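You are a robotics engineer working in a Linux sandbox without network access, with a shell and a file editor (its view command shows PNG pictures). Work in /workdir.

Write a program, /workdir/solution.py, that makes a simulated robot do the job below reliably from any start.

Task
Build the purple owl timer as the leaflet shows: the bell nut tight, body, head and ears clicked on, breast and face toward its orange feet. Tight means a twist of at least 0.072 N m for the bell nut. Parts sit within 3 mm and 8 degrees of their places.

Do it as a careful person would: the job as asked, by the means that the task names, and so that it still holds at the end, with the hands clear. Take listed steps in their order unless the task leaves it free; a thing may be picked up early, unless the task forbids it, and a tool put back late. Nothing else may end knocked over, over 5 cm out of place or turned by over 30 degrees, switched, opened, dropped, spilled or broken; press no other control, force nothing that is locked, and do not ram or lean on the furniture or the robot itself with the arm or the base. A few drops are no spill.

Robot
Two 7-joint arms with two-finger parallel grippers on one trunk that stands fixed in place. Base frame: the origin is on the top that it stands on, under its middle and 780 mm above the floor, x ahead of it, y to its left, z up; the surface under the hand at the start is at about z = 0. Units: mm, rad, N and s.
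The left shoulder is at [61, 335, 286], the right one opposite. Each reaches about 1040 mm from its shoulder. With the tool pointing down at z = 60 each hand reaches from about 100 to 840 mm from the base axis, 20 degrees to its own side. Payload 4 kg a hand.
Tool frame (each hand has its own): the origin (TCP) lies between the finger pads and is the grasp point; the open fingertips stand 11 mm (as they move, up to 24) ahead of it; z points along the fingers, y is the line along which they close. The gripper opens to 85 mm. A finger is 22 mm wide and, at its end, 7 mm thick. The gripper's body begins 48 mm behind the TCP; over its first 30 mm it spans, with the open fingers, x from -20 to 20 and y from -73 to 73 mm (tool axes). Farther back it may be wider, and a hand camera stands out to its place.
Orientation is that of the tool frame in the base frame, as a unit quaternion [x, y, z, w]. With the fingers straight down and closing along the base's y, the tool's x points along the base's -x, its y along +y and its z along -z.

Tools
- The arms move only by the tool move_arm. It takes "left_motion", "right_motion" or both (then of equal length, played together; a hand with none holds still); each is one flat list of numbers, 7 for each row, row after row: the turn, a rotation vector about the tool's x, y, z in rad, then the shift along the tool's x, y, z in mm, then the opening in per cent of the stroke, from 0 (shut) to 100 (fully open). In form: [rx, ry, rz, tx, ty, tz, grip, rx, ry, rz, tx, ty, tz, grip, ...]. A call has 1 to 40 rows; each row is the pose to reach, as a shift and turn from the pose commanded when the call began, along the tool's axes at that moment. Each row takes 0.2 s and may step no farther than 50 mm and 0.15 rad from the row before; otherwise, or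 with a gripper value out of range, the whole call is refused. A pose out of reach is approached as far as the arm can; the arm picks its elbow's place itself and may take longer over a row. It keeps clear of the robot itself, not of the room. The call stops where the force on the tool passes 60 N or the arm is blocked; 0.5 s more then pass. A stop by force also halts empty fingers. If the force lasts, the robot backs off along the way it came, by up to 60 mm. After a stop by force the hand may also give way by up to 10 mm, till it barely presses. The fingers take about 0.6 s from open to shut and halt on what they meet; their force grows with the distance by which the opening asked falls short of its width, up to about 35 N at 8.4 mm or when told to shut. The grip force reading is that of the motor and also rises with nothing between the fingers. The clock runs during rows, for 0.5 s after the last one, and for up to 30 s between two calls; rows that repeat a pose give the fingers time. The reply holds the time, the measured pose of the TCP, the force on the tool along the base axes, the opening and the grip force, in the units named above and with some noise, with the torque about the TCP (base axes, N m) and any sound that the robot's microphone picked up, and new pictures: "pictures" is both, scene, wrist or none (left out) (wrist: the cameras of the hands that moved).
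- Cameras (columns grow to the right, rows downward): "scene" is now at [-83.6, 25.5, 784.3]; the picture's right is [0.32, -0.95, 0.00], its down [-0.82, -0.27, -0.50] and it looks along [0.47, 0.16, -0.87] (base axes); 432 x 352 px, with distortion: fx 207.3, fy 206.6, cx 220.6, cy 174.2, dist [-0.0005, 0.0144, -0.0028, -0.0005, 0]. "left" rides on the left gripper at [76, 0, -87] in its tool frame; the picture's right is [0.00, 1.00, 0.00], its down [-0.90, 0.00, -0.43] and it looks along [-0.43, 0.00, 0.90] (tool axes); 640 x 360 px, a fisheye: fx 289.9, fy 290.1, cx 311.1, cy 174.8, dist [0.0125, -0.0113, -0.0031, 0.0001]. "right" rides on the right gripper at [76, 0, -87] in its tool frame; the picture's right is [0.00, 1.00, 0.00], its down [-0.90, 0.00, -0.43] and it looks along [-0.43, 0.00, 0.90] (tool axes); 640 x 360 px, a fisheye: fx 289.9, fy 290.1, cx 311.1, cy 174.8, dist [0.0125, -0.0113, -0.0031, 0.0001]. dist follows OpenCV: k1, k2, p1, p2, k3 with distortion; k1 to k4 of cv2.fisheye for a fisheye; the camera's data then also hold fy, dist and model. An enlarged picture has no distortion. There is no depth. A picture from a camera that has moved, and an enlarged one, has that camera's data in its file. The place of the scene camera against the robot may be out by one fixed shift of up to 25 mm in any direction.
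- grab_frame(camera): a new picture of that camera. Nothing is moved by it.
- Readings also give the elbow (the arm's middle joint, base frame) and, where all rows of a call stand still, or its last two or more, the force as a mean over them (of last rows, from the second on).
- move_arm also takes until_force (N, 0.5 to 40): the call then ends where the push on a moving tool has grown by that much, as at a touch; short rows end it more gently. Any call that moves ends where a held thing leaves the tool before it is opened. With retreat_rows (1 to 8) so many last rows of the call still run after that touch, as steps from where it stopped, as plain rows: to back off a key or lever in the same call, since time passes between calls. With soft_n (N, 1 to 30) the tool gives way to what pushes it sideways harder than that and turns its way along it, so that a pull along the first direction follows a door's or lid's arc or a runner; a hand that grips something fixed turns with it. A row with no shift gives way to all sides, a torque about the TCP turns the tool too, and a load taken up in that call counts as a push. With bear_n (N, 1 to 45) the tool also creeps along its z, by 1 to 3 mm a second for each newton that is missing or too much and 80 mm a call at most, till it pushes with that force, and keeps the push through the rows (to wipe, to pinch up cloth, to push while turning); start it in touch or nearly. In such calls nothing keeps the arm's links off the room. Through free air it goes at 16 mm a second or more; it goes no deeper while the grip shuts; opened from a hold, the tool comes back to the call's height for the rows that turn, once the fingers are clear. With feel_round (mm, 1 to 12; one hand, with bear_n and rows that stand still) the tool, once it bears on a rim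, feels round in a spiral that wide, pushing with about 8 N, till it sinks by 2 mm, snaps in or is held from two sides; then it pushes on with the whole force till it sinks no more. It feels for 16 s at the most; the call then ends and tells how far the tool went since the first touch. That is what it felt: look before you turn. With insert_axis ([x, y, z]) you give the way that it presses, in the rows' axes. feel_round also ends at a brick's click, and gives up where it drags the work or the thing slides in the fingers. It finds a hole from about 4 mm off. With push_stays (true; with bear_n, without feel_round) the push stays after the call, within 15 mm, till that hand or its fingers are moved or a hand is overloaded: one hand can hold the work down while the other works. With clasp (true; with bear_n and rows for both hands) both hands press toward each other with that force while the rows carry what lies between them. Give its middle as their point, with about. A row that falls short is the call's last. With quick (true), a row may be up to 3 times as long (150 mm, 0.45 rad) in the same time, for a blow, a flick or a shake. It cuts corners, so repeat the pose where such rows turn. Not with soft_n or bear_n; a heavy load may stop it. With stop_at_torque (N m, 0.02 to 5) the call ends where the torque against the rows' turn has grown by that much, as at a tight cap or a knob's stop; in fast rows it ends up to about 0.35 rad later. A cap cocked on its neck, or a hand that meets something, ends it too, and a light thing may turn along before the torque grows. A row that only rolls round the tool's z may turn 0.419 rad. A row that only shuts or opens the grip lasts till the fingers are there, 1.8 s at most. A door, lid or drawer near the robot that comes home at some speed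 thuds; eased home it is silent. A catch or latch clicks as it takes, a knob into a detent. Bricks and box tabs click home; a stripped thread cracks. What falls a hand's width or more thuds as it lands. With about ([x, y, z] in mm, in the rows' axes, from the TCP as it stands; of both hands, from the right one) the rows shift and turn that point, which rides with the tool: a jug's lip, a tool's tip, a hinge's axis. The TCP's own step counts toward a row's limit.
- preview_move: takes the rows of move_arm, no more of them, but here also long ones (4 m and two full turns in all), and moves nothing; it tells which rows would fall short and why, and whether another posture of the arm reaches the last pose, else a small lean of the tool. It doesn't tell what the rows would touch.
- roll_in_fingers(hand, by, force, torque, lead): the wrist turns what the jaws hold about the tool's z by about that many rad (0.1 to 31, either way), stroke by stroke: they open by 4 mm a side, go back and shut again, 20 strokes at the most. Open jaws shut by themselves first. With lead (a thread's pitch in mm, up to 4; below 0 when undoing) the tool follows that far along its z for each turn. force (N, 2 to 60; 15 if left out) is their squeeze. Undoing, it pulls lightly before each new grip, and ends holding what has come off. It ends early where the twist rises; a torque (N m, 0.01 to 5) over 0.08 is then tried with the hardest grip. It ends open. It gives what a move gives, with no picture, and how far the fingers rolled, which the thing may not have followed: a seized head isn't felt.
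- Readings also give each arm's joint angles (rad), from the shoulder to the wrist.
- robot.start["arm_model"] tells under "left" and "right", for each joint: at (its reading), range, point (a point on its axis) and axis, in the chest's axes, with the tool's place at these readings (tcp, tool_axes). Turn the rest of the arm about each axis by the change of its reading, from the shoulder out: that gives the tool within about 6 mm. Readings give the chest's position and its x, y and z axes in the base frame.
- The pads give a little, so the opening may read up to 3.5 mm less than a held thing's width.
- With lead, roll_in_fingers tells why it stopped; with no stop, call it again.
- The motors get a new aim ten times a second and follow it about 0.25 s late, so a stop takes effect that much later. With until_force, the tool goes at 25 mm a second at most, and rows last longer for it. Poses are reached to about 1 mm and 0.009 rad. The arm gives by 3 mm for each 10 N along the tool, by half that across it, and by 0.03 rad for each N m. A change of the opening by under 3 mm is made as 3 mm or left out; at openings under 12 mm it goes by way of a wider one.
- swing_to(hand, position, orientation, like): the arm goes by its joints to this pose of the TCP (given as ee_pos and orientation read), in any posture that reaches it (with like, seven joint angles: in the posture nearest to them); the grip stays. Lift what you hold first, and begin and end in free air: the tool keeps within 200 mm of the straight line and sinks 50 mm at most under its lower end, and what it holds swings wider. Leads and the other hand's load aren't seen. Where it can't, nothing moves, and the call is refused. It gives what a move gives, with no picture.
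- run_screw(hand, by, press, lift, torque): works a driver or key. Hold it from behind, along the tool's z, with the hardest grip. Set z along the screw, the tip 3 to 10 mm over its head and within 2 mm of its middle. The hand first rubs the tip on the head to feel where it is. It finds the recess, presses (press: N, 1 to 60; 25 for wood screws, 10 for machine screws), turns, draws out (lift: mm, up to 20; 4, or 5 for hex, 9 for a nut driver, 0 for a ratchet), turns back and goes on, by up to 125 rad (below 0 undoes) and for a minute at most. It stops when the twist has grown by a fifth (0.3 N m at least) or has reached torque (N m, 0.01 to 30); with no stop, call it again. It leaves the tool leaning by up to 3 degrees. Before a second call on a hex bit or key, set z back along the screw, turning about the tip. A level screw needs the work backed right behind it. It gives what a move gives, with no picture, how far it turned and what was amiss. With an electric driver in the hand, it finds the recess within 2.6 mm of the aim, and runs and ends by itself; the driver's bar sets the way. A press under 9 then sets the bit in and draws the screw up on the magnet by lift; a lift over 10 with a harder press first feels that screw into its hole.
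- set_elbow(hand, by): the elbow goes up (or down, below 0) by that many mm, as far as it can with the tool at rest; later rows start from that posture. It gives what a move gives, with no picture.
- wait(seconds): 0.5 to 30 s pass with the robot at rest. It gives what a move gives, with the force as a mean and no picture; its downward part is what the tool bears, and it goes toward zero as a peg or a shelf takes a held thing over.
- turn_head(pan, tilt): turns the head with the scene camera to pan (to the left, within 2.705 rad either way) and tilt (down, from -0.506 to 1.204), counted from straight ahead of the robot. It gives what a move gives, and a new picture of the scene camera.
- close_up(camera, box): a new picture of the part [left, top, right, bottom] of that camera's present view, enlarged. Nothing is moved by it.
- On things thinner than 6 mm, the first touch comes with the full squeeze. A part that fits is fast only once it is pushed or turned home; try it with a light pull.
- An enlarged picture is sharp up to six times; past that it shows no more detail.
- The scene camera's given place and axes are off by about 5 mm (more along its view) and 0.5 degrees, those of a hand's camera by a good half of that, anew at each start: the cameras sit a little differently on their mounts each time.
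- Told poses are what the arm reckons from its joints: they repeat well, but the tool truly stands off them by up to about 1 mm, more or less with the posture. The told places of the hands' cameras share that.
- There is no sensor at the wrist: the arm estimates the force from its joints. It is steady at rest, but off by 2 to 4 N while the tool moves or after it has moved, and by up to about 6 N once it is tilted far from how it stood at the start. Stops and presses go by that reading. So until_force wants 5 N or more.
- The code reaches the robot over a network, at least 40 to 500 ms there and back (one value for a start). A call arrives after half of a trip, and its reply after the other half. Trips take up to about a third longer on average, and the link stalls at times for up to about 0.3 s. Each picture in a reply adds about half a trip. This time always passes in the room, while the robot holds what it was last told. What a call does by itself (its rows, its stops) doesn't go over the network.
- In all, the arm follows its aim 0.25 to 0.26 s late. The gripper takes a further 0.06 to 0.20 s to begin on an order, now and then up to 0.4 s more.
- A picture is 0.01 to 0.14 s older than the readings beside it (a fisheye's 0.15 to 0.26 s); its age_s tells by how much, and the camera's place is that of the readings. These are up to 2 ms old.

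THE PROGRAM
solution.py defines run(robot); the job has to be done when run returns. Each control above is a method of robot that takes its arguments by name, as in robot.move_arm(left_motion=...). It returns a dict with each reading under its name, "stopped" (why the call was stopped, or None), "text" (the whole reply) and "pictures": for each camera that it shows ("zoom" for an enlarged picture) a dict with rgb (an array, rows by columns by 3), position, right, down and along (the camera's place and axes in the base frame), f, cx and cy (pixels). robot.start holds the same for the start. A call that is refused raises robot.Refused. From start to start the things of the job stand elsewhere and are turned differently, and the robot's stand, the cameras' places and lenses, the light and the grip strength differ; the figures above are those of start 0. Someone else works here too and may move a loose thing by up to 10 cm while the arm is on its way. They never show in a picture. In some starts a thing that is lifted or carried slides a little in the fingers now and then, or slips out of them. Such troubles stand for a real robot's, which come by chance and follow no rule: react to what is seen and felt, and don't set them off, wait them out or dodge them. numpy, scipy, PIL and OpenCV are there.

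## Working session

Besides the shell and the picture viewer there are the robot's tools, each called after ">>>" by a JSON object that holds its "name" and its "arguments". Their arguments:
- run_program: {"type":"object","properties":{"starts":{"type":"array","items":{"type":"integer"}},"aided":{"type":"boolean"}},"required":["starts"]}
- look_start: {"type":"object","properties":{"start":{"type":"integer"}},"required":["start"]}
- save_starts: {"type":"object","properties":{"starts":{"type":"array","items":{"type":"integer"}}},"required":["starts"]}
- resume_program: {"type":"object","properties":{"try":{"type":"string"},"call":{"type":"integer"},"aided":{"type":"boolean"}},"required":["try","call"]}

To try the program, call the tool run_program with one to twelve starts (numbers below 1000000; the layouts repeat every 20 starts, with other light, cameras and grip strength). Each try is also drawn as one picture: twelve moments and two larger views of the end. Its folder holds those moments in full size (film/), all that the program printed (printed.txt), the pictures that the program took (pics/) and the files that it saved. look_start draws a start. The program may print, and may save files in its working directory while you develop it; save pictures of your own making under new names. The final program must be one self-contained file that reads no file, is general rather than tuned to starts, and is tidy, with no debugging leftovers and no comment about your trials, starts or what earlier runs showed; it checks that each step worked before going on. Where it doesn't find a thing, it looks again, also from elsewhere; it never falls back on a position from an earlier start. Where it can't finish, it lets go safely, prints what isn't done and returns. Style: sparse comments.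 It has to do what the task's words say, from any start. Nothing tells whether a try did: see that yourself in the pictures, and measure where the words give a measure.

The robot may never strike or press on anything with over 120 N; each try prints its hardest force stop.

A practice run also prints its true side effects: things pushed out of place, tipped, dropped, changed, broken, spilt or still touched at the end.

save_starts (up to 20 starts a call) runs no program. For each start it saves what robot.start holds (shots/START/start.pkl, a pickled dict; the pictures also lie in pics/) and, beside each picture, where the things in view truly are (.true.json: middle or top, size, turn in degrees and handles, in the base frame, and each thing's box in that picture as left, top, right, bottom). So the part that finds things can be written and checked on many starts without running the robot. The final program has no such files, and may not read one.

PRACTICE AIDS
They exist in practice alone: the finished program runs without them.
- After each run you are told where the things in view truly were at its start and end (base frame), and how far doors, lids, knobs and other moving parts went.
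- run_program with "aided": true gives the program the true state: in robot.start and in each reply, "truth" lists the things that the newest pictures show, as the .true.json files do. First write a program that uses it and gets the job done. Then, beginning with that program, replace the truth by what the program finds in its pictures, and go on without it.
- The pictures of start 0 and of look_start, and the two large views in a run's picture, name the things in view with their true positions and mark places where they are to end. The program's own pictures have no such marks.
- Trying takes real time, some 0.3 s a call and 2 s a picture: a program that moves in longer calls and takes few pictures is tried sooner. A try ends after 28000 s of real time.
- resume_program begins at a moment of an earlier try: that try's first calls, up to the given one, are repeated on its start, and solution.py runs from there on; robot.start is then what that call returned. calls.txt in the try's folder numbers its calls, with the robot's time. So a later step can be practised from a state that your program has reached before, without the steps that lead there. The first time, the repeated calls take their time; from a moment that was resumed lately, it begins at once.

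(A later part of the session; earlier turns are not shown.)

>>> {"name": "run_program", "arguments": {"starts": [200,202,204,206,208,211,213,215,217,219]}}

```text
start 200: the program ran to its end; ended at 796 s after 324 calls; force stops 0; side effects: none; picture: runs/022_start200/film.png
truly, at the start (base frame, mm): gold gear middle [195.0, 222.0, 43.0], turned -90.0 degrees; white gear middle [195.0, 277.0, 43.0], turned -90.0 degrees; red gear middle [195.0, 332.0, 43.0], turned -90.0 degrees; spring barrel middle [205.0, 12.0, 43.0], turned -90.0 degrees; gear bridge middle [216.0, -73.0, 42.0], turned -90.0 degrees; timer bell middle [275.0, 247.0, 41.0], turned -90.0 degrees; owl wing middle [385.0, -93.0, 59.0], turned -90.0 degrees; owl wing middle [385.0, -33.0, 59.0], turned -90.0 degrees; bell nut middle [275.0, 327.0, 42.0], turned -90.0 degrees; owl body middle [375.0, 297.0, 66.0], turned -90.0 degrees; owl head middle [376.0, 176.0, 58.0], turned -90.0 degrees; ear tuft middle [305.0, -43.0, 46.0], turned -90.0 degrees; ear tuft middle [305.0, -95.0, 46.0], turned -90.0 degrees; salt spout flap middle [471.0, -220.0, 137.0], turned to -0.0 degrees (shut 0.0, open 55.0); salt canister middle [486.0, -218.0, 68.0], turned -43.0 degrees; timer base middle [339.0, 62.0, 66.0], turned -90.0 degrees
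truly, at the end (base frame, mm): gold gear middle [358.0, 46.0, 64.0], turned -85.0 degrees; white gear middle [367.0, 63.0, 64.0], turned -113.0 degrees; red gear middle [362.0, 79.0, 64.0], turned -95.0 degrees; spring barrel middle [343.0, 63.0, 64.0], turned -86.0 degrees; timer bell middle [343.0, 63.0, 81.0], turned -90.0 degrees; owl wing middle [344.0, 107.0, 91.0], turned -91.0 degrees; owl wing middle [342.0, 18.0, 91.0], turned -91.0 degrees; bell nut middle [343.0, 63.0, 91.0], turned -118.0 degrees; owl body middle [343.0, 63.0, 82.0], turned -91.0 degrees; owl head middle [339.0, 63.0, 128.0], turned -91.0 degrees; ear tuft middle [343.0, 49.0, 154.0], turned -95.0 degrees; ear tuft middle [344.0, 76.0, 154.0], turned -92.0 degrees; pepper mill head middle [508.0, -490.0, 160.0], turned to 0.0 degrees (shut 0.0, open 360.0); salt spout flap middle [471.0, -220.0, 137.0], turned to -0.0 degrees (shut 0.0, open 55.0); butter wrapper middle [330.0, -461.0, 31.0], its own corners [[318.0, -440.0, 30.0], [309.0, -473.0, 31.0], [341.0, -482.0, 31.0], [350.0, -449.0, 30.0]], 100% lying open; tub lid middle [406.0, -294.0, 52.0], turned -104.0 degrees
truly, parts that move: salt spout flap turns from 0 (shut) to 55 (open) degrees: -0 at the start, -0 to -0 on the way, -0 at the end; pepper mill head turns from 0 (shut) to 360 (open) degrees: 0 at the start, 0 to 0 on the way, 0 at the end
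Fitting the ear: the fingers missed it.
The owl timer is built.
cpu 150.71939793

start 202: the program ran to its end; ended at 727 s after 299 calls; force stops 0; side effects: none; picture: runs/022_start202/film.png
truly, at the start (base frame, mm): gold gear middle [195.0, 222.0, 43.0], turned -90.0 degrees; white gear middle [195.0, 277.0, 43.0], turned -90.0 degrees; red gear middle [195.0, 332.0, 43.0], turned -90.0 degrees; spring barrel middle [205.0, 12.0, 43.0], turned -90.0 degrees; gear bridge middle [215.0, -73.0, 42.0], turned -90.0 degrees; timer bell middle [275.0, 247.0, 41.0], turned -90.0 degrees; owl wing middle [385.0, -93.0, 59.0], turned -90.0 degrees; owl wing middle [385.0, -33.0, 59.0], turned -90.0 degrees; bell nut middle [275.0, 327.0, 42.0], turned -90.0 degrees; owl body middle [375.0, 297.0, 66.0], turned -90.0 degrees; owl head middle [376.0, 176.0, 58.0], turned -90.0 degrees; ear tuft middle [305.0, -43.0, 46.0], turned -90.0 degrees; ear tuft middle [305.0, -95.0, 46.0], turned -90.0 degrees; salt spout flap middle [471.0, -221.0, 137.0], turned to -0.0 degrees (shut 0.0, open 55.0); timer base middle [339.0, 62.0, 66.0], turned -90.0 degrees; owl leaflet middle [568.0, 147.0, 133.0], turned -85.0 degrees
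truly, at the end (base frame, mm): gold gear middle [358.0, 45.0, 64.0], turned -85.0 degrees; white gear middle [367.0, 62.0, 64.0], turned -114.0 degrees; red gear middle [362.0, 78.0, 64.0], turned -98.0 degrees; spring barrel middle [343.0, 62.0, 64.0], turned -86.0 degrees; gear bridge middle [354.0, 61.0, 77.0], turned -91.0 degrees; timer bell middle [343.0, 62.0, 81.0], turned -91.0 degrees; owl wing middle [343.0, 107.0, 91.0], turned -90.0 degrees; owl wing middle [344.0, 18.0, 91.0], turned -90.0 degrees; bell nut middle [343.0, 63.0, 91.0], turned -107.0 degrees; owl body middle [343.0, 63.0, 82.0], turned -90.0 degrees; owl head middle [339.0, 62.0, 128.0], turned -90.0 degrees; ear tuft middle [343.0, 49.0, 154.0], turned -85.0 degrees; ear tuft middle [343.0, 76.0, 154.0], turned -91.0 degrees; pepper mill head middle [508.0, -490.0, 160.0], turned to 0.0 degrees (shut 0.0, open 360.0); salt spout flap middle [471.0, -221.0, 137.0], turned to -0.0 degrees (shut 0.0, open 55.0); butter wrapper middle [330.0, -461.0, 31.0], its own corners [[318.0, -440.0, 30.0], [309.0, -473.0, 31.0], [341.0, -482.0, 31.0], [350.0, -449.0, 30.0]], 100% lying open
truly, parts that move: salt spout flap turns from 0 (shut) to 55 (open) degrees: -0 at the start, -0 to -0 on the way, -0 at the end; pepper mill head turns from 0 (shut) to 360 (open) degrees: 0 at the start, 0 to 0 on the way, 0 at the end
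The owl timer is built.
cpu 149.000849298

start 204: the program ran to its end; ended at 861 s after 323 calls; force stops 0; side effects: none; picture: runs/022_start204/film.png
truly, at the start (base frame, mm): gold gear middle [245.0, 222.0, 43.0], turned -90.0 degrees; white gear middle [245.0, 277.0, 43.0], turned -90.0 degrees; red gear middle [245.0, 332.0, 43.0], turned -90.0 degrees; spring barrel middle [255.0, 12.0, 43.0], turned -90.0 degrees; gear bridge middle [265.0, -74.0, 42.0], turned -90.0 degrees; timer bell middle [325.0, 247.0, 41.0], turned -90.0 degrees; owl wing middle [435.0, -93.0, 59.0], turned -90.0 degrees; owl wing middle [435.0, -33.0, 59.0], turned -90.0 degrees; bell nut middle [325.0, 327.0, 42.0], turned -90.0 degrees; owl body middle [425.0, 297.0, 66.0], turned -90.0 degrees; owl head middle [426.0, 176.0, 58.0], turned -90.0 degrees; ear tuft middle [355.0, -43.0, 46.0], turned -90.0 degrees; ear tuft middle [355.0, -95.0, 46.0], turned -90.0 degrees; timer base middle [389.0, 62.0, 66.0], turned -90.0 degrees; owl leaflet middle [611.0, 142.0, 133.0], turned -91.0 degrees; measuring jug middle [346.0, -234.0, 53.0], turned -65.0 degrees
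truly, at the end (base frame, mm): gold gear middle [408.0, 45.0, 64.0], turned -84.0 degrees; white gear middle [417.0, 62.0, 64.0], turned -94.0 degrees; red gear middle [412.0, 77.0, 64.0], turned -100.0 degrees; spring barrel middle [394.0, 62.0, 64.0], turned -87.0 degrees; gear bridge middle [404.0, 61.0, 77.0], turned -92.0 degrees; timer bell middle [393.0, 62.0, 81.0], turned -82.0 degrees; owl wing middle [392.0, 15.0, 91.0], turned -91.0 degrees; owl wing middle [394.0, 104.0, 91.0], turned -91.0 degrees; bell nut middle [394.0, 62.0, 91.0], turned -110.0 degrees; owl body middle [394.0, 62.0, 82.0], turned -91.0 degrees; owl head middle [390.0, 62.0, 128.0], turned -91.0 degrees; ear tuft middle [394.0, 75.0, 154.0], turned -91.0 degrees; ear tuft middle [393.0, 48.0, 154.0], turned -91.0 degrees; pepper mill head middle [558.0, -490.0, 160.0], turned to 0.0 degrees (shut 0.0, open 360.0); butter wrapper middle [380.0, -461.0, 31.0], its own corners [[368.0, -440.0, 30.0], [359.0, -473.0, 31.0], [391.0, -482.0, 31.0], [400.0, -449.0, 30.0]], 100% lying open; small glass bowl middle [381.0, -459.0, 21.0], turned -90.0 degrees
truly, parts that move: pepper mill head turns from 0 (shut) to 360 (open) degrees: 0 at the start, 0 to 0 on the way, 0 at the end
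Fitting the bell: it slipped out of the fingers.
The owl timer is built.
cpu 148.822159909

start 206: the program ran to its end; ended at 904 s after 351 calls; force stops 0; side effects: none; picture: runs/022_start206/film.png
truly, at the start (base frame, mm): gold gear middle [195.0, 222.0, 43.0], turned -90.0 degrees; white gear middle [195.0, 277.0, 43.0], turned -90.0 degrees; red gear middle [195.0, 332.0, 43.0], turned -90.0 degrees; spring barrel middle [205.0, 12.0, 43.0], turned -90.0 degrees; gear bridge middle [215.0, -73.0, 42.0], turned -90.0 degrees; timer bell middle [275.0, 247.0, 41.0], turned -90.0 degrees; owl wing middle [385.0, -93.0, 59.0], turned -90.0 degrees; owl wing middle [385.0, -33.0, 59.0], turned -90.0 degrees; bell nut middle [275.0, 327.0, 42.0], turned -90.0 degrees; owl body middle [375.0, 297.0, 66.0], turned -90.0 degrees; owl head middle [376.0, 176.0, 58.0], turned -90.0 degrees; ear tuft middle [305.0, -43.0, 46.0], turned -90.0 degrees; ear tuft middle [305.0, -95.0, 46.0], turned -90.0 degrees; salt spout flap middle [471.0, -221.0, 137.0], turned to -0.0 degrees (shut 0.0, open 55.0); owl leaflet middle [561.0, 129.0, 133.0], turned -87.0 degrees; timer base middle [339.0, 62.0, 66.0], turned -90.0 degrees
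truly, at the end (base frame, mm): gold gear middle [358.0, 46.0, 64.0], turned -83.0 degrees; white gear middle [367.0, 63.0, 64.0], turned -114.0 degrees; red gear middle [362.0, 79.0, 64.0], turned -99.0 degrees; spring barrel middle [343.0, 63.0, 64.0], turned -87.0 degrees; gear bridge middle [354.0, 62.0, 77.0], turned -90.0 degrees; timer bell middle [343.0, 63.0, 81.0], turned -89.0 degrees; owl wing middle [344.0, 107.0, 91.0], turned -90.0 degrees; owl wing middle [343.0, 18.0, 91.0], turned -91.0 degrees; bell nut middle [343.0, 63.0, 91.0], turned -108.0 degrees; owl body middle [343.0, 63.0, 82.0], turned -91.0 degrees; owl head middle [339.0, 63.0, 128.0], turned -91.0 degrees; ear tuft middle [343.0, 49.0, 154.0], turned -88.0 degrees; ear tuft middle [343.0, 76.0, 154.0], turned -90.0 degrees; pepper mill head middle [508.0, -490.0, 160.0], turned to 0.0 degrees (shut 0.0, open 360.0); salt spout flap middle [471.0, -221.0, 137.0], turned to -0.0 degrees (shut 0.0, open 55.0); butter wrapper middle [330.0, -461.0, 31.0], its own corners [[318.0, -440.0, 30.0], [309.0, -473.0, 31.0], [341.0, -482.0, 31.0], [350.0, -449.0, 30.0]], 100% lying open
truly, parts that move: salt spout flap turns from 0 (shut) to 55 (open) degrees: -0 at the start, -0 to -0 on the way, -0 at the end; pepper mill head turns from 0 (shut) to 360 (open) degrees: 0 at the start, 0 to 0 on the way, 0 at the end
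Fitting the white gear: it slipped out of the fingers.
Fitting the white gear: it slipped out of the fingers.
The owl timer is built.
cpu 172.770009954

start 208: the program ran to its end; ended at 728 s after 307 calls; force stops 0; side effects: none; picture: runs/022_start208/film.png
truly, at the start (base frame, mm): gold gear middle [245.0, 272.0, 43.0], turned -90.0 degrees; white gear middle [245.0, 327.0, 43.0], turned -90.0 degrees; red gear middle [245.0, 382.0, 43.0], turned -90.0 degrees; spring barrel middle [255.0, 62.0, 43.0], turned -90.0 degrees; gear bridge middle [266.0, -24.0, 42.0], turned -90.0 degrees; timer bell middle [325.0, 297.0, 41.0], turned -90.0 degrees; owl wing middle [435.0, -43.0, 59.0], turned -90.0 degrees; owl wing middle [435.0, 17.0, 59.0], turned -90.0 degrees; bell nut middle [325.0, 377.0, 42.0], turned -90.0 degrees; owl body middle [425.0, 347.0, 66.0], turned -90.0 degrees; owl head middle [426.0, 226.0, 58.0], turned -90.0 degrees; ear tuft middle [355.0, 7.0, 46.0], turned -90.0 degrees; ear tuft middle [355.0, -45.0, 46.0], turned -90.0 degrees; salt spout flap middle [521.0, -171.0, 137.0], turned to -0.0 degrees (shut 0.0, open 55.0); salt canister middle [536.0, -168.0, 68.0], turned -43.0 degrees; measuring jug middle [346.0, -184.0, 53.0], turned -65.0 degrees
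truly, at the end (base frame, mm): gold gear middle [408.0, 96.0, 64.0], turned -83.0 degrees; white gear middle [417.0, 113.0, 64.0], turned -114.0 degrees; red gear middle [412.0, 129.0, 64.0], turned -98.0 degrees; spring barrel middle [393.0, 113.0, 64.0], turned -86.0 degrees; gear bridge middle [404.0, 112.0, 77.0], turned -89.0 degrees; timer bell middle [393.0, 112.0, 81.0], turned -89.0 degrees; owl wing middle [393.0, 68.0, 91.0], turned -89.0 degrees; owl wing middle [393.0, 157.0, 91.0], turned -90.0 degrees; bell nut middle [393.0, 113.0, 91.0], turned -107.0 degrees; owl body middle [393.0, 113.0, 82.0], turned -89.0 degrees; owl head middle [389.0, 113.0, 128.0], turned -90.0 degrees; ear tuft middle [393.0, 126.0, 154.0], turned -90.0 degrees; ear tuft middle [393.0, 99.0, 154.0], turned -90.0 degrees; pepper mill head middle [558.0, -440.0, 160.0], turned to 0.0 degrees (shut 0.0, open 360.0); serving spoon middle [322.0, -582.0, 65.0], turned -134.0 degrees; butter wrapper middle [380.0, -411.0, 31.0], its own corners [[368.0, -390.0, 30.0], [359.0, -423.0, 31.0], [391.0, -432.0, 31.0], [400.0, -399.0, 30.0]], 100% lying open
truly, parts that move: salt spout flap turns from 0 (shut) to 55 (open) degrees: -0 at the start, -0 to -0 on the way, -0 at the end; pepper mill head turns from 0 (shut) to 360 (open) degrees: 0 at the start, 0 to 0 on the way, 0 at the end
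The owl timer is built.
cpu 130.968989256

start 211: the program ran to its end; ended at 827 s after 298 calls; force stops 0; side effects: none; picture: runs/022_start211/film.png
truly, at the start (base frame, mm): gold gear middle [195.0, 222.0, 43.0], turned -90.0 degrees; white gear middle [195.0, 277.0, 43.0], turned -90.0 degrees; red gear middle [195.0, 332.0, 43.0], turned -90.0 degrees; spring barrel middle [205.0, 12.0, 43.0], turned -90.0 degrees; gear bridge middle [215.0, -73.0, 42.0], turned -90.0 degrees; timer bell middle [275.0, 247.0, 41.0], turned -90.0 degrees; owl wing middle [385.0, -93.0, 59.0], turned -90.0 degrees; owl wing middle [385.0, -33.0, 59.0], turned -90.0 degrees; bell nut middle [275.0, 327.0, 42.0], turned -90.0 degrees; owl body middle [375.0, 297.0, 66.0], turned -90.0 degrees; owl head middle [376.0, 176.0, 58.0], turned -90.0 degrees; ear tuft middle [305.0, -43.0, 46.0], turned -90.0 degrees; ear tuft middle [305.0, -95.0, 46.0], turned -90.0 degrees; salt spout flap middle [471.0, -221.0, 137.0], turned to -0.0 degrees (shut 0.0, open 55.0); owl leaflet middle [563.0, 111.0, 133.0], turned -92.0 degrees; salt canister middle [486.0, -218.0, 68.0], turned -43.0 degrees
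truly, at the end (base frame, mm): gold gear middle [358.0, 46.0, 64.0], turned -83.0 degrees; white gear middle [367.0, 63.0, 64.0], turned -114.0 degrees; red gear middle [362.0, 79.0, 64.0], turned -95.0 degrees; spring barrel middle [343.0, 63.0, 64.0], turned -87.0 degrees; gear bridge middle [354.0, 62.0, 77.0], turned -90.0 degrees; timer bell middle [343.0, 63.0, 81.0], turned -90.0 degrees; owl wing middle [343.0, 107.0, 91.0], turned -90.0 degrees; owl wing middle [343.0, 18.0, 91.0], turned -90.0 degrees; bell nut middle [343.0, 63.0, 91.0], turned -127.0 degrees; owl body middle [343.0, 63.0, 82.0], turned -90.0 degrees; owl head middle [339.0, 63.0, 128.0], turned -90.0 degrees; ear tuft middle [343.0, 49.0, 154.0], turned -85.0 degrees; ear tuft middle [343.0, 76.0, 154.0], turned -90.0 degrees; pepper mill head middle [508.0, -490.0, 160.0], turned to 0.0 degrees (shut 0.0, open 360.0); salt spout flap middle [471.0, -221.0, 137.0], turned to -0.0 degrees (shut 0.0, open 55.0); butter wrapper middle [330.0, -461.0, 31.0], its own corners [[318.0, -440.0, 30.0], [309.0, -473.0, 31.0], [341.0, -482.0, 31.0], [350.0, -449.0, 30.0]], 100% lying open
truly, parts that move: salt spout flap turns from 0 (shut) to 55 (open) degrees: -0 at the start, -0 to -0 on the way, -0 at the end; pepper mill head turns from 0 (shut) to 360 (open) degrees: 0 at the start, 0 to 0 on the way, 0 at the end
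The owl timer is built.
cpu 129.879281521

start 213: the program ran to its end; ended at 748 s after 296 calls; force stops 0; side effects: none; picture: runs/022_start213/film.png
truly, at the start (base frame, mm): gold gear middle [195.0, 222.0, 43.0], turned -90.0 degrees; white gear middle [195.0, 277.0, 43.0], turned -90.0 degrees; red gear middle [195.0, 332.0, 43.0], turned -90.0 degrees; spring barrel middle [205.0, 12.0, 43.0], turned -90.0 degrees; gear bridge middle [215.0, -73.0, 42.0], turned -90.0 degrees; timer bell middle [275.0, 247.0, 41.0], turned -90.0 degrees; owl wing middle [385.0, -93.0, 59.0], turned -90.0 degrees; owl wing middle [385.0, -33.0, 59.0], turned -90.0 degrees; bell nut middle [275.0, 327.0, 42.0], turned -90.0 degrees; owl body middle [375.0, 297.0, 66.0], turned -90.0 degrees; owl head middle [376.0, 176.0, 58.0], turned -90.0 degrees; ear tuft middle [305.0, -43.0, 46.0], turned -90.0 degrees; ear tuft middle [305.0, -95.0, 46.0], turned -90.0 degrees; salt spout flap middle [471.0, -221.0, 137.0], turned to -0.0 degrees (shut 0.0, open 55.0); salt canister middle [486.0, -218.0, 68.0], turned -43.0 degrees; timer base middle [339.0, 62.0, 66.0], turned -90.0 degrees
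truly, at the end (base frame, mm): gold gear middle [358.0, 46.0, 64.0], turned -84.0 degrees; white gear middle [366.0, 63.0, 64.0], turned -113.0 degrees; red gear middle [362.0, 79.0, 64.0], turned -97.0 degrees; spring barrel middle [343.0, 63.0, 64.0], turned -85.0 degrees; gear bridge middle [353.0, 63.0, 77.0], turned -89.0 degrees; timer bell middle [343.0, 63.0, 81.0], turned -90.0 degrees; owl wing middle [343.0, 107.0, 91.0], turned -91.0 degrees; owl wing middle [343.0, 18.0, 91.0], turned -90.0 degrees; bell nut middle [343.0, 63.0, 91.0], turned -106.0 degrees; owl body middle [343.0, 63.0, 82.0], turned -90.0 degrees; owl head middle [339.0, 63.0, 128.0], turned -91.0 degrees; ear tuft middle [343.0, 49.0, 154.0], turned -87.0 degrees; ear tuft middle [343.0, 76.0, 154.0], turned -90.0 degrees; pepper mill head middle [508.0, -490.0, 160.0], turned to 0.0 degrees (shut 0.0, open 360.0); salt spout flap middle [471.0, -221.0, 137.0], turned to -0.0 degrees (shut 0.0, open 55.0); butter wrapper middle [330.0, -461.0, 31.0], its own corners [[318.0, -440.0, 30.0], [309.0, -473.0, 31.0], [341.0, -482.0, 31.0], [350.0, -449.0, 30.0]], 100% lying open
truly, parts that move: salt spout flap turns from 0 (shut) to 55 (open) degrees: -0 at the start, -0 to -0 on the way, -0 at the end; pepper mill head turns from 0 (shut) to 360 (open) degrees: 0 at the start, 0 to 0 on the way, 0 at the end
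The owl timer is built.
cpu 136.814254341

start 215: the program ran to its end; ended at 793 s after 299 calls; force stops 0; side effects: none; picture: runs/022_start215/film.png
truly, at the start (base frame, mm): gold gear middle [195.0, 222.0, 43.0], turned -90.0 degrees; white gear middle [195.0, 277.0, 43.0], turned -90.0 degrees; red gear middle [195.0, 332.0, 43.0], turned -90.0 degrees; spring barrel middle [205.0, 12.0, 43.0], turned -90.0 degrees; gear bridge middle [215.0, -73.0, 42.0], turned -90.0 degrees; timer bell middle [275.0, 247.0, 41.0], turned -90.0 degrees; owl wing middle [385.0, -93.0, 59.0], turned -90.0 degrees; owl wing middle [385.0, -33.0, 59.0], turned -90.0 degrees; bell nut middle [275.0, 327.0, 42.0], turned -90.0 degrees; owl body middle [375.0, 297.0, 66.0], turned -90.0 degrees; owl head middle [376.0, 176.0, 58.0], turned -90.0 degrees; ear tuft middle [305.0, -43.0, 46.0], turned -90.0 degrees; ear tuft middle [305.0, -95.0, 46.0], turned -90.0 degrees; salt spout flap middle [471.0, -221.0, 137.0], turned to -0.0 degrees (shut 0.0, open 55.0); timer base middle [339.0, 62.0, 66.0], turned -90.0 degrees; salt canister middle [486.0, -218.0, 68.0], turned -43.0 degrees
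truly, at the end (base frame, mm): spring barrel middle [345.0, 62.0, 64.0], turned -85.0 degrees; timer bell middle [345.0, 62.0, 81.0], turned -91.0 degrees; owl wing middle [345.0, 108.0, 91.0], turned -90.0 degrees; owl wing middle [344.0, 18.0, 91.0], turned -90.0 degrees; bell nut middle [344.0, 62.0, 91.0], turned -109.0 degrees; owl body middle [344.0, 62.0, 82.0], turned -90.0 degrees; owl head middle [340.0, 62.0, 128.0], turned -90.0 degrees; ear tuft middle [344.0, 49.0, 154.0], turned -90.0 degrees; ear tuft middle [344.0, 76.0, 154.0], turned -91.0 degrees; pepper mill head middle [508.0, -490.0, 160.0], turned to 0.0 degrees (shut 0.0, open 360.0); salt spout flap middle [471.0, -221.0, 137.0], turned to -0.0 degrees (shut 0.0, open 55.0); butter wrapper middle [330.0, -461.0, 31.0], its own corners [[318.0, -440.0, 30.0], [309.0, -473.0, 31.0], [341.0, -482.0, 31.0], [350.0, -449.0, 30.0]], 100% lying open; tub lid middle [406.0, -294.0, 52.0], turned -104.0 degrees; small glass bowl middle [331.0, -459.0, 21.0], turned -90.0 degrees; butter piece middle [330.0, -463.0, 18.0]; small glass bowl middle [333.0, -369.0, 21.0], turned -90.0 degrees
truly, parts that move: salt spout flap turns from 0 (shut) to 55 (open) degrees: -0 at the start, -0 to -0 on the way, -0 at the end; pepper mill head turns from 0 (shut) to 360 (open) degrees: 0 at the start, 0 to 0 on the way, 0 at the end
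The owl timer is built.
cpu 138.32870732

start 217: the program ran to its end; ended at 466 s after 181 calls; force stops 2, the hardest at 70 N; side effects: none; picture: runs/022_start217/film.png
truly, at the start (base frame, mm): gold gear middle [195.0, 222.0, 43.0], turned -90.0 degrees; white gear middle [195.0, 277.0, 43.0], turned -90.0 degrees; red gear middle [195.0, 332.0, 43.0], turned -90.0 degrees; spring barrel middle [205.0, 12.0, 43.0], turned -90.0 degrees; gear bridge middle [215.0, -73.0, 42.0], turned -90.0 degrees; timer bell middle [275.0, 247.0, 41.0], turned -90.0 degrees; owl wing middle [385.0, -93.0, 59.0], turned -90.0 degrees; owl wing middle [385.0, -33.0, 59.0], turned -90.0 degrees; bell nut middle [275.0, 327.0, 42.0], turned -90.0 degrees; owl body middle [375.0, 297.0, 66.0], turned -90.0 degrees; owl head middle [376.0, 176.0, 58.0], turned -90.0 degrees; ear tuft middle [305.0, -43.0, 46.0], turned -90.0 degrees; ear tuft middle [305.0, -95.0, 46.0], turned -90.0 degrees; salt spout flap middle [471.0, -221.0, 137.0], turned to -0.0 degrees (shut 0.0, open 55.0); timer base middle [339.0, 62.0, 66.0], turned -90.0 degrees; owl leaflet middle [558.0, 80.0, 133.0], turned -91.0 degrees
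truly, at the end (base frame, mm): gold gear middle [218.0, 194.0, 43.0], turned -91.0 degrees; white gear middle [390.0, 31.0, 65.0], turned -114.0 degrees; red gear middle [361.0, 99.0, 43.0], turned 1.0 degrees; spring barrel middle [225.0, -16.0, 43.0], turned -91.0 degrees; gear bridge middle [235.0, -101.0, 42.0], turned -91.0 degrees; timer bell middle [297.0, 228.0, 41.0], turned -90.0 degrees; owl wing middle [404.0, -125.0, 59.0], turned -91.0 degrees; owl wing middle [405.0, -63.0, 59.0], turned -91.0 degrees; bell nut middle [298.0, 298.0, 42.0], turned -91.0 degrees; owl body middle [398.0, 267.0, 66.0], turned -91.0 degrees; owl head middle [297.0, 181.0, 58.0], turned -57.0 degrees; ear tuft middle [325.0, -72.0, 46.0], turned -91.0 degrees; ear tuft middle [324.0, -124.0, 46.0], turned -91.0 degrees; pepper mill head middle [508.0, -490.0, 160.0], turned to 0.0 degrees (shut 0.0, open 360.0); salt spout flap middle [471.0, -221.0, 137.0], turned to -0.0 degrees (shut 0.0, open 55.0); butter wrapper middle [330.0, -461.0, 31.0], its own corners [[318.0, -440.0, 30.0], [309.0, -473.0, 31.0], [341.0, -482.0, 31.0], [350.0, -449.0, 30.0]], 100% lying open
truly, parts that move: salt spout flap turns from 0 (shut) to 55 (open) degrees: -0 at the start, -0 to -0 on the way, -0 at the end; pepper mill head turns from 0 (shut) to 360 (open) degrees: 0 at the start, 0 to 0 on the way, 0 at the end
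Fitting the red gear: the right hand met something on its way.
Fitting the red gear: it is not on its seat.
Fitting the red gear: no hand can take it.
Fitting the red gear: no hand can take it.
Fitting the red gear: no hand can take it.
Fitting the red gear: no hand can take it.
Not fitted: red gear, gold gear, spring barrel, bridge, bell, bell nut, body, wing, wing, head, ear, ear
cpu 137.023987862

start 219: the program ran to its end; ended at 426 s after 214 calls; force stops 0; side effects: none; picture: runs/022_start219/film.png
truly, at the start (base frame, mm): gold gear middle [195.0, 272.0, 43.0], turned -90.0 degrees; white gear middle [195.0, 327.0, 43.0], turned -90.0 degrees; red gear middle [195.0, 382.0, 43.0], turned -90.0 degrees; spring barrel middle [205.0, 62.0, 43.0], turned -90.0 degrees; gear bridge middle [216.0, -23.0, 42.0], turned -90.0 degrees; timer bell middle [275.0, 297.0, 41.0], turned -90.0 degrees; owl wing middle [385.0, -43.0, 59.0], turned -90.0 degrees; owl wing middle [385.0, 17.0, 59.0], turned -90.0 degrees; bell nut middle [275.0, 377.0, 42.0], turned -90.0 degrees; owl body middle [375.0, 347.0, 66.0], turned -90.0 degrees; owl head middle [376.0, 226.0, 58.0], turned -90.0 degrees; ear tuft middle [305.0, 7.0, 46.0], turned -90.0 degrees; ear tuft middle [305.0, -45.0, 46.0], turned -90.0 degrees; salt spout flap middle [471.0, -171.0, 137.0], turned to -0.0 degrees (shut 0.0, open 55.0); timer base middle [339.0, 112.0, 66.0], turned -90.0 degrees; salt canister middle [486.0, -168.0, 68.0], turned -43.0 degrees
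truly, at the end (base frame, mm): gold gear middle [204.0, 245.0, 43.0], turned -91.0 degrees; white gear middle [375.0, 82.0, 65.0], turned -112.0 degrees; red gear middle [372.0, 126.0, 43.0], turned -87.0 degrees; spring barrel middle [212.0, 35.0, 43.0], turned -91.0 degrees; gear bridge middle [221.0, -50.0, 42.0], turned -91.0 degrees; timer bell middle [284.0, 270.0, 41.0], turned -91.0 degrees; owl wing middle [391.0, -72.0, 59.0], turned -91.0 degrees; owl wing middle [391.0, -12.0, 59.0], turned -91.0 degrees; bell nut middle [285.0, 350.0, 42.0], turned -91.0 degrees; owl body middle [384.0, 319.0, 66.0], turned -91.0 degrees; owl head middle [65.0, 152.0, 22.0], turned -90.0 degrees; ear tuft middle [311.0, -21.0, 46.0], turned -90.0 degrees; ear tuft middle [311.0, -73.0, 46.0], turned -91.0 degrees; pepper mill head middle [508.0, -440.0, 160.0], turned to 0.0 degrees (shut 0.0, open 360.0); butter wrapper middle [330.0, -411.0, 31.0], its own corners [[318.0, -390.0, 30.0], [309.0, -423.0, 31.0], [341.0, -432.0, 31.0], [350.0, -399.0, 30.0]], 100% lying open; serving spoon middle [272.0, -582.0, 65.0], turned -134.0 degrees
truly, parts that move: salt spout flap turns from 0 (shut) to 55 (open) degrees: -0 at the start, -0 to -0 on the way, -0 at the end; pepper mill head turns from 0 (shut) to 360 (open) degrees: 0 at the start, 0 to 0 on the way, 0 at the end
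Fitting the red gear: the right arm fell short.
Fitting the red gear: it is not on its seat.
The red gear is nowhere to be seen.
Not fitted: red gear, gold gear, spring barrel, bridge, bell, bell nut, body, wing, wing, head, ear, ear
cpu 134.780072207
```

```bash
cd /workdir; sed -n '/plan red gear/,$p' runs/022_start217/log.txt | cut -c1-250 | head -50; echo ======; sed -n '/plan red gear/,$p' runs/022_start219/log.txt | cut -c1-250 | head -50
```

```text
[64] plan red gear 7.3 right [195.96 331.75  64.02  -1.68   0.  ] [363.63  75.89  99.02  -1.69   0.  ] 13 (12, np.float64(8.5), np.float64(0.0), 0, 4) (2.7s)
    65 move_arm t=167.1 r [196.1, 332.2, 95.1] F [-0.9, 1.3, -0.3] w 25.5  
      fit009 measure 0.72 [195.9 331.1  35.2] yaw -0.0 lean 0.0 moved [-0.1 -0.7  0. ]
[66] measure red gear True [195.9 331.1  35.2] yaw -0.0 lean 0.0  (0.2s)
    67 move_arm t=168.6 r [196.1, 331.3, 81.1] F [0.7, 0.2, 0.1] w 25.5  
    68 move_arm t=170.4 r [195.7, 330.9, 64.9] F [1.8, 0.0, 1.2] w 25.5  
    69 move_arm t=172.1 r [195.7, 331.0, 65.4] F [1.6, -0.2, 1.4] w 11.7  
[69] pick 
[69] in_hand red gear gain 0 off [] thinks [195.7 331.1  35.2] yaw -0.0 lean 0.0  (0.2s)
    70 move_arm t=177.7 r [354.3, 53.4, 140.8] F [-9.7, 10.7, 22.7] w 11.7  
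    71 move_arm t=179.5 r [356.7, 50.5, 139.4] F [-17.5, 13.3, 46.6] w 11.7  
    72 move_arm t=181.1 r [358.0, 49.1, 138.7] F [0.5, 1.2, -0.7] w 11.7 {'stopped': 'stopped in row 4 (right hand): the force on the tool passed its limit at 63 N (the readings are from after the stop); the commanded pose is now the measured one', '
Fitting the red gear: the right hand met something on its way.
    73 move_arm t=184.7 r [302.2, 145.7, 99.5] F [5.9, -10.3, 35.5] w 11.7 {'stops so far': '1, the hardest at 63 N'} 
    74 move_arm t=186.1 r [301.3, 146.6, 100.1] F [-1.0, -2.6, 5.1] w 11.7 {'stopped': 'stopped in row 3 (right hand): the force on the tool passed its limit at 70 N (the readings are from after the stop); the commanded pose is now the measured one',
    75 move_arm t=188.3 r [301.7, 145.9, 98.3] F [0.0, -1.1, 1.3] w 19.5 {'stops so far': '2, the hardest at 70 N'} 
    76 move_arm t=190.1 r [302.0, 145.5, 139.1] F [-0.8, -1.1, -1.4] w 19.5 {'stops so far': '2, the hardest at 70 N'} 
    77 move_arm t=191.8 r [301.6, 145.7, 281.0] F [-0.4, -0.2, -0.8] w 19.5 {'stops so far': '2, the hardest at 70 N'} 
    78 move_arm t=196.2 r [331.2, -429.8, 398.1] F [0.5, -0.2, -0.3] w 19.5 {'stops so far': '2, the hardest at 70 N'} 
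    79 swing_to t=203.2 r [330.3, -429.5, 399.9] F [-1.4, 0.1, 0.3] w 19.5 {'stops so far': '2, the hardest at 70 N'} 
    81 move_arm t=210.2 r [301.6, 147.1, 134.7] F [1.3, -0.5, 0.2] w 85.3 {'stops so far': '2, the hardest at 70 N'} 
    84 move_arm t=214.5 r [301.8, 147.2, 135.1] F [-0.1, -0.7, -0.3] w 85.3 {'stops so far': '2, the hardest at 70 N'} 
      fit010 inspect 0.35 [281.1  95.3  43.5] yaw 77.0 lean 97.4
[85] inspect red gear 0.35 [281.1  95.3  43.5] yaw 77.0 lean 97.4  (1.8s)
    87 move_arm t=220.0 r [301.5, 147.3, 280.2] F [0.7, -1.8, -0.3] w 85.3 {'stops so far': '2, the hardest at 70 N'} 
    90 move_arm t=224.7 r [274.8, 96.2, 135.1] F [0.5, 0.5, -1.4] w 85.3 {'stops so far': '2, the hardest at 70 N'} 
    93 move_arm t=229.0 r [274.8, 95.9, 134.7] F [-0.1, 1.0, -0.2] w 85.3 {'stops so far': '2, the hardest at 70 N'} 
      fit012 inspect 0.44 [268.1  98.7  42.4] yaw -107.6 lean 100.1
[94] inspect red gear 0.44 [268.1  98.7  42.4] yaw -107.6 lean 100.1  (2.8s)
[94] find red gear True [268.1  98.7  42.4] yaw -107.6 lean 100.1  (5.4s)
[94] plan red gear NONE (0.1s)
[94] plan red gear NONE (0.1s)
[94] plan red gear NONE (0.1s)
[94] plan red gear NONE (0.2s)
[94] plan red gear NONE (0.2s)
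[94] plan red gear NONE (0.2s)
[95] plan red gear 13.6 right [279.68  94.3   60.32  -3.51  -0.18] [295.45 129.3   58.02  -1.57   0.97] 0 (14.0, 2, np.float64(1.5707963267948966), -7, 4.5) (0.4s)
    96 move_arm t=239.2 r [280.1, 93.0, 97.9] F [-0.8, -1.9, 0.9] w 28.9 {'stops so far': '2, the hardest at 70 N'} 
      fit014 measure 0.60 [265.5  97.8  42.4] yaw -106.5 lean 100.1 moved [-2.6 -0.9  0. ]
[97] measure red gear True [265.5  97.8  42.4] yaw -106.5 lean 100.1  (0.3s)
    98 move_arm t=240.8 r [277.6, 93.1, 83.2] F [-0.9, -0.9, 1.9] w 28.9 {'stops so far': '2, the hardest at 70 N'} 
    99 move_arm t=242.8 r [277.6, 92.8, 61.0] F [-0.5, -0.9, 5.4] w 28.9 {'stops so far': '2, the hardest at 70 N'} 
    100 move_arm t=244.6 r [278.0, 93.0, 61.7] F [-0.3, -2.2, 5.2] w 14.8 {'stops so far': '2, the hardest at 70 N'} 
[100] pick 
[100] in_hand red gear gain 0 off [] thinks [265.5  97.6  42.4] yaw -106.5 lean 100.1  (0.3s)
    101 move_arm t=250.4 r [295.0, 129.3, 70.5] F [-3.3, 0.7, 1.0] w 14.8 {'stops so far': '2, the hardest at 70 N'} 
    102 move_arm t=251.4 r [296.1, 129.5, 72.4] F [-3.8, 0.6, 0.6] w 14.8 {'stops so far': '2, the hardest at 70 N'} 
    103 move_arm t=253.8 r [295.8, 129.4, 58.6] F [-2.4, 0.0, 3.1] w 14.8 {'stopped': "stopped in row 8 (right hand): the force on the tool changed by as much as was asked; the commanded pose now lies on the row's line, as far along as the tool got",
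    104 move_arm t=255.6 r [295.7, 129.4, 58.6] F [-2.6, 0.5, 2.4] w 35.6 {'stops so far': '2, the hardest at 70 N'} 
    105 move_arm t=256.9 r [296.0, 129.3, 78.2] F [-2.4, 0.2, 2.0] w 35.6 {'stops so far': '2, the hardest at 70 N'} 
======
[66] plan red gear 9.9 right [195.03 378.35  66.21  -1.78   0.21] [362.94 122.2  101.21  -1.79   0.21] 13 (12, np.float64(10.371205217359835), np.float64(0.20943951023931956), 0, 4) (2.7s)
    67 move_arm t=157.5 r [196.4, 379.1, 96.8] F [-0.3, -1.3, 1.1] w 25.9  
      fit009 measure 0.49 [195.3 382.3  35.9] yaw -0.0 lean 0.0 moved [-0.6 -0.2  0. ]
[68] measure red gear True [195.3 382.3  35.9] yaw -0.0 lean 0.0  (0.2s)
    69 move_arm t=158.7 r [193.9, 378.1, 83.5] F [-1.1, -1.7, -0.3] w 25.9  
    70 move_arm t=160.3 r [194.5, 377.9, 66.6] F [1.0, -0.3, -0.2] w 25.9  
    71 move_arm t=161.9 r [194.0, 378.3, 66.1] F [1.5, -0.5, 0.1] w 12.2  
[71] pick 
[71] in_hand red gear gain 0 off [] thinks [194.9 382.4  35.9] yaw -0.0 lean 0.0  (0.2s)
    72 move_arm t=167.0 r [361.2, 113.2, 135.5] F [0.6, 0.5, 9.8] w 12.2  
    73 move_arm t=168.7 r [362.5, 113.5, 135.0] F [2.6, 3.4, 19.0] w 12.2  
    74 move_arm t=170.3 r [363.0, 113.9, 134.5] F [6.4, 5.9, 29.0] w 12.2  
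Fitting the red gear: the right arm fell short.
    75 move_arm t=173.5 r [289.7, 181.9, 65.4] F [3.1, -5.2, 11.0] w 12.2  
    76 move_arm t=175.2 r [292.3, 189.0, 73.5] F [-0.6, -1.5, -2.3] w 12.2  
    77 move_arm t=176.8 r [295.8, 191.2, 80.2] F [-2.2, -1.0, -1.1] w 12.2  
    78 move_arm t=179.1 r [295.1, 191.4, 65.4] F [-0.5, -1.9, 1.8] w 12.2 {'stopped': "stopped in row 8 (right hand): the force on the tool changed by as much as was asked; the commanded pose now lies on the row's line, as far along as the tool got"}
    79 move_arm t=180.7 r [295.1, 191.4, 65.4] F [-0.5, -1.8, 1.3] w 33.6  
    80 move_arm t=181.8 r [295.7, 191.3, 77.9] F [-2.2, -2.9, -0.7] w 33.6  
    81 move_arm t=183.2 r [295.6, 191.4, 77.7] F [-2.1, -2.7, -0.3] w 39.7  
    82 move_arm t=184.7 r [295.1, 191.6, 117.8] F [-0.9, -1.2, -1.2] w 39.7  
    83 move_arm t=186.1 r [294.6, 191.2, 280.0] F [1.0, -1.0, -1.7] w 39.7  
    84 move_arm t=189.9 r [329.8, -429.6, 400.3] F [0.4, -0.1, -0.4] w 39.7  
    85 swing_to t=195.8 r [329.6, -430.1, 400.1] F [0.3, -2.0, -1.0] w 39.7  
    87 move_arm t=202.4 r [293.8, 196.0, 136.4] F [-0.2, -3.2, -1.6] w 85.1  
    90 move_arm t=206.4 r [296.1, 195.8, 135.8] F [0.4, 0.1, 1.2] w 85.1  
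      fit010 inspect 0.63 [295.8 195.1  34.4] yaw -0.6 lean 1.0
[91] inspect red gear 0.63 [295.8 195.1  35.9] yaw -0.6 lean 0.0  (0.8s)
[91] find red gear True [295.8 195.1  35.9] yaw -0.6 lean 0.0  (0.8s)
[92] plan red gear 5.4 right [295.8  195.1   64.78  -1.69   0.  ] [363.86 126.33  99.78  -1.69   0.  ] 13 (12, np.float64(8.5), np.float64(0.0), 0, 4) (5.2s)
    93 move_arm t=215.3 r [296.5, 194.8, 95.4] F [0.7, -0.8, 0.6] w 25.9  
      fit012 measure 0.64 [296.  195.6  35.9] yaw -0.6 lean 0.0 moved [0.1 0.5 0. ]
[94] measure red gear True [296.  195.6  35.9] yaw -0.6 lean 0.0  (0.2s)
    95 move_arm t=216.5 r [296.6, 195.6, 81.3] F [-0.1, -2.1, 0.0] w 25.9  
    96 move_arm t=218.1 r [296.4, 195.3, 64.6] F [-0.1, -1.2, 0.3] w 25.9  
    97 move_arm t=219.8 r [296.4, 195.4, 64.9] F [-0.3, -1.0, 1.0] w 11.5  
[97] pick 
[97] in_hand red gear gain 0 off [] thinks [296.4 195.6  35.9] yaw -0.6 lean 0.0  (0.2s)
    98 move_arm t=223.1 r [361.0, 93.7, 126.2] F [-0.7, -0.9, -0.1] w 11.5  
      fit013 measure 0.06 [342.2 110.1  35.9] yaw -0.5 lean 0.0 moved [-2.8 -0.7  0. ]
[99] measure base False [345.  110.8  35.9] yaw -0.7 lean 0.0 
[99] in_hand red gear gain 0 off [] thinks [361.   93.9  97.2] yaw -0.6 lean 0.0  (0.2s)
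    100 move_arm t=225.1 r [364.5, 126.4, 114.8] F [-1.6, -2.1, -0.4] w 11.5  
    101 move_arm t=226.2 r [364.4, 126.3, 114.6] F [-1.6, -2.1, -0.3] w 11.5  
    102 move_arm t=228.4 r [364.9, 126.3, 97.9] F [0.3, -1.3, -0.5] w 11.5  
[102] insert red gear left [ 1.1  0.1 11. ] (0.3s)
    103 move_arm t=229.8 r [364.9, 126.3, 97.8] F [0.5, -1.4, -0.5] w 17.6  
    104 move_arm t=230.9 r [364.8, 126.2, 110.1] F [1.8, -1.1, -1.5] w 17.6  
    105 move_arm t=232.5 r [365.2, 126.2, 132.0] F [-0.2, 0.7, -2.7] w 70.4  
      fit014 measure 0.06 [342.2 107.8  35.9] yaw -1.0 lean 0.0 moved [-2.8 -2.9  0. ]
```

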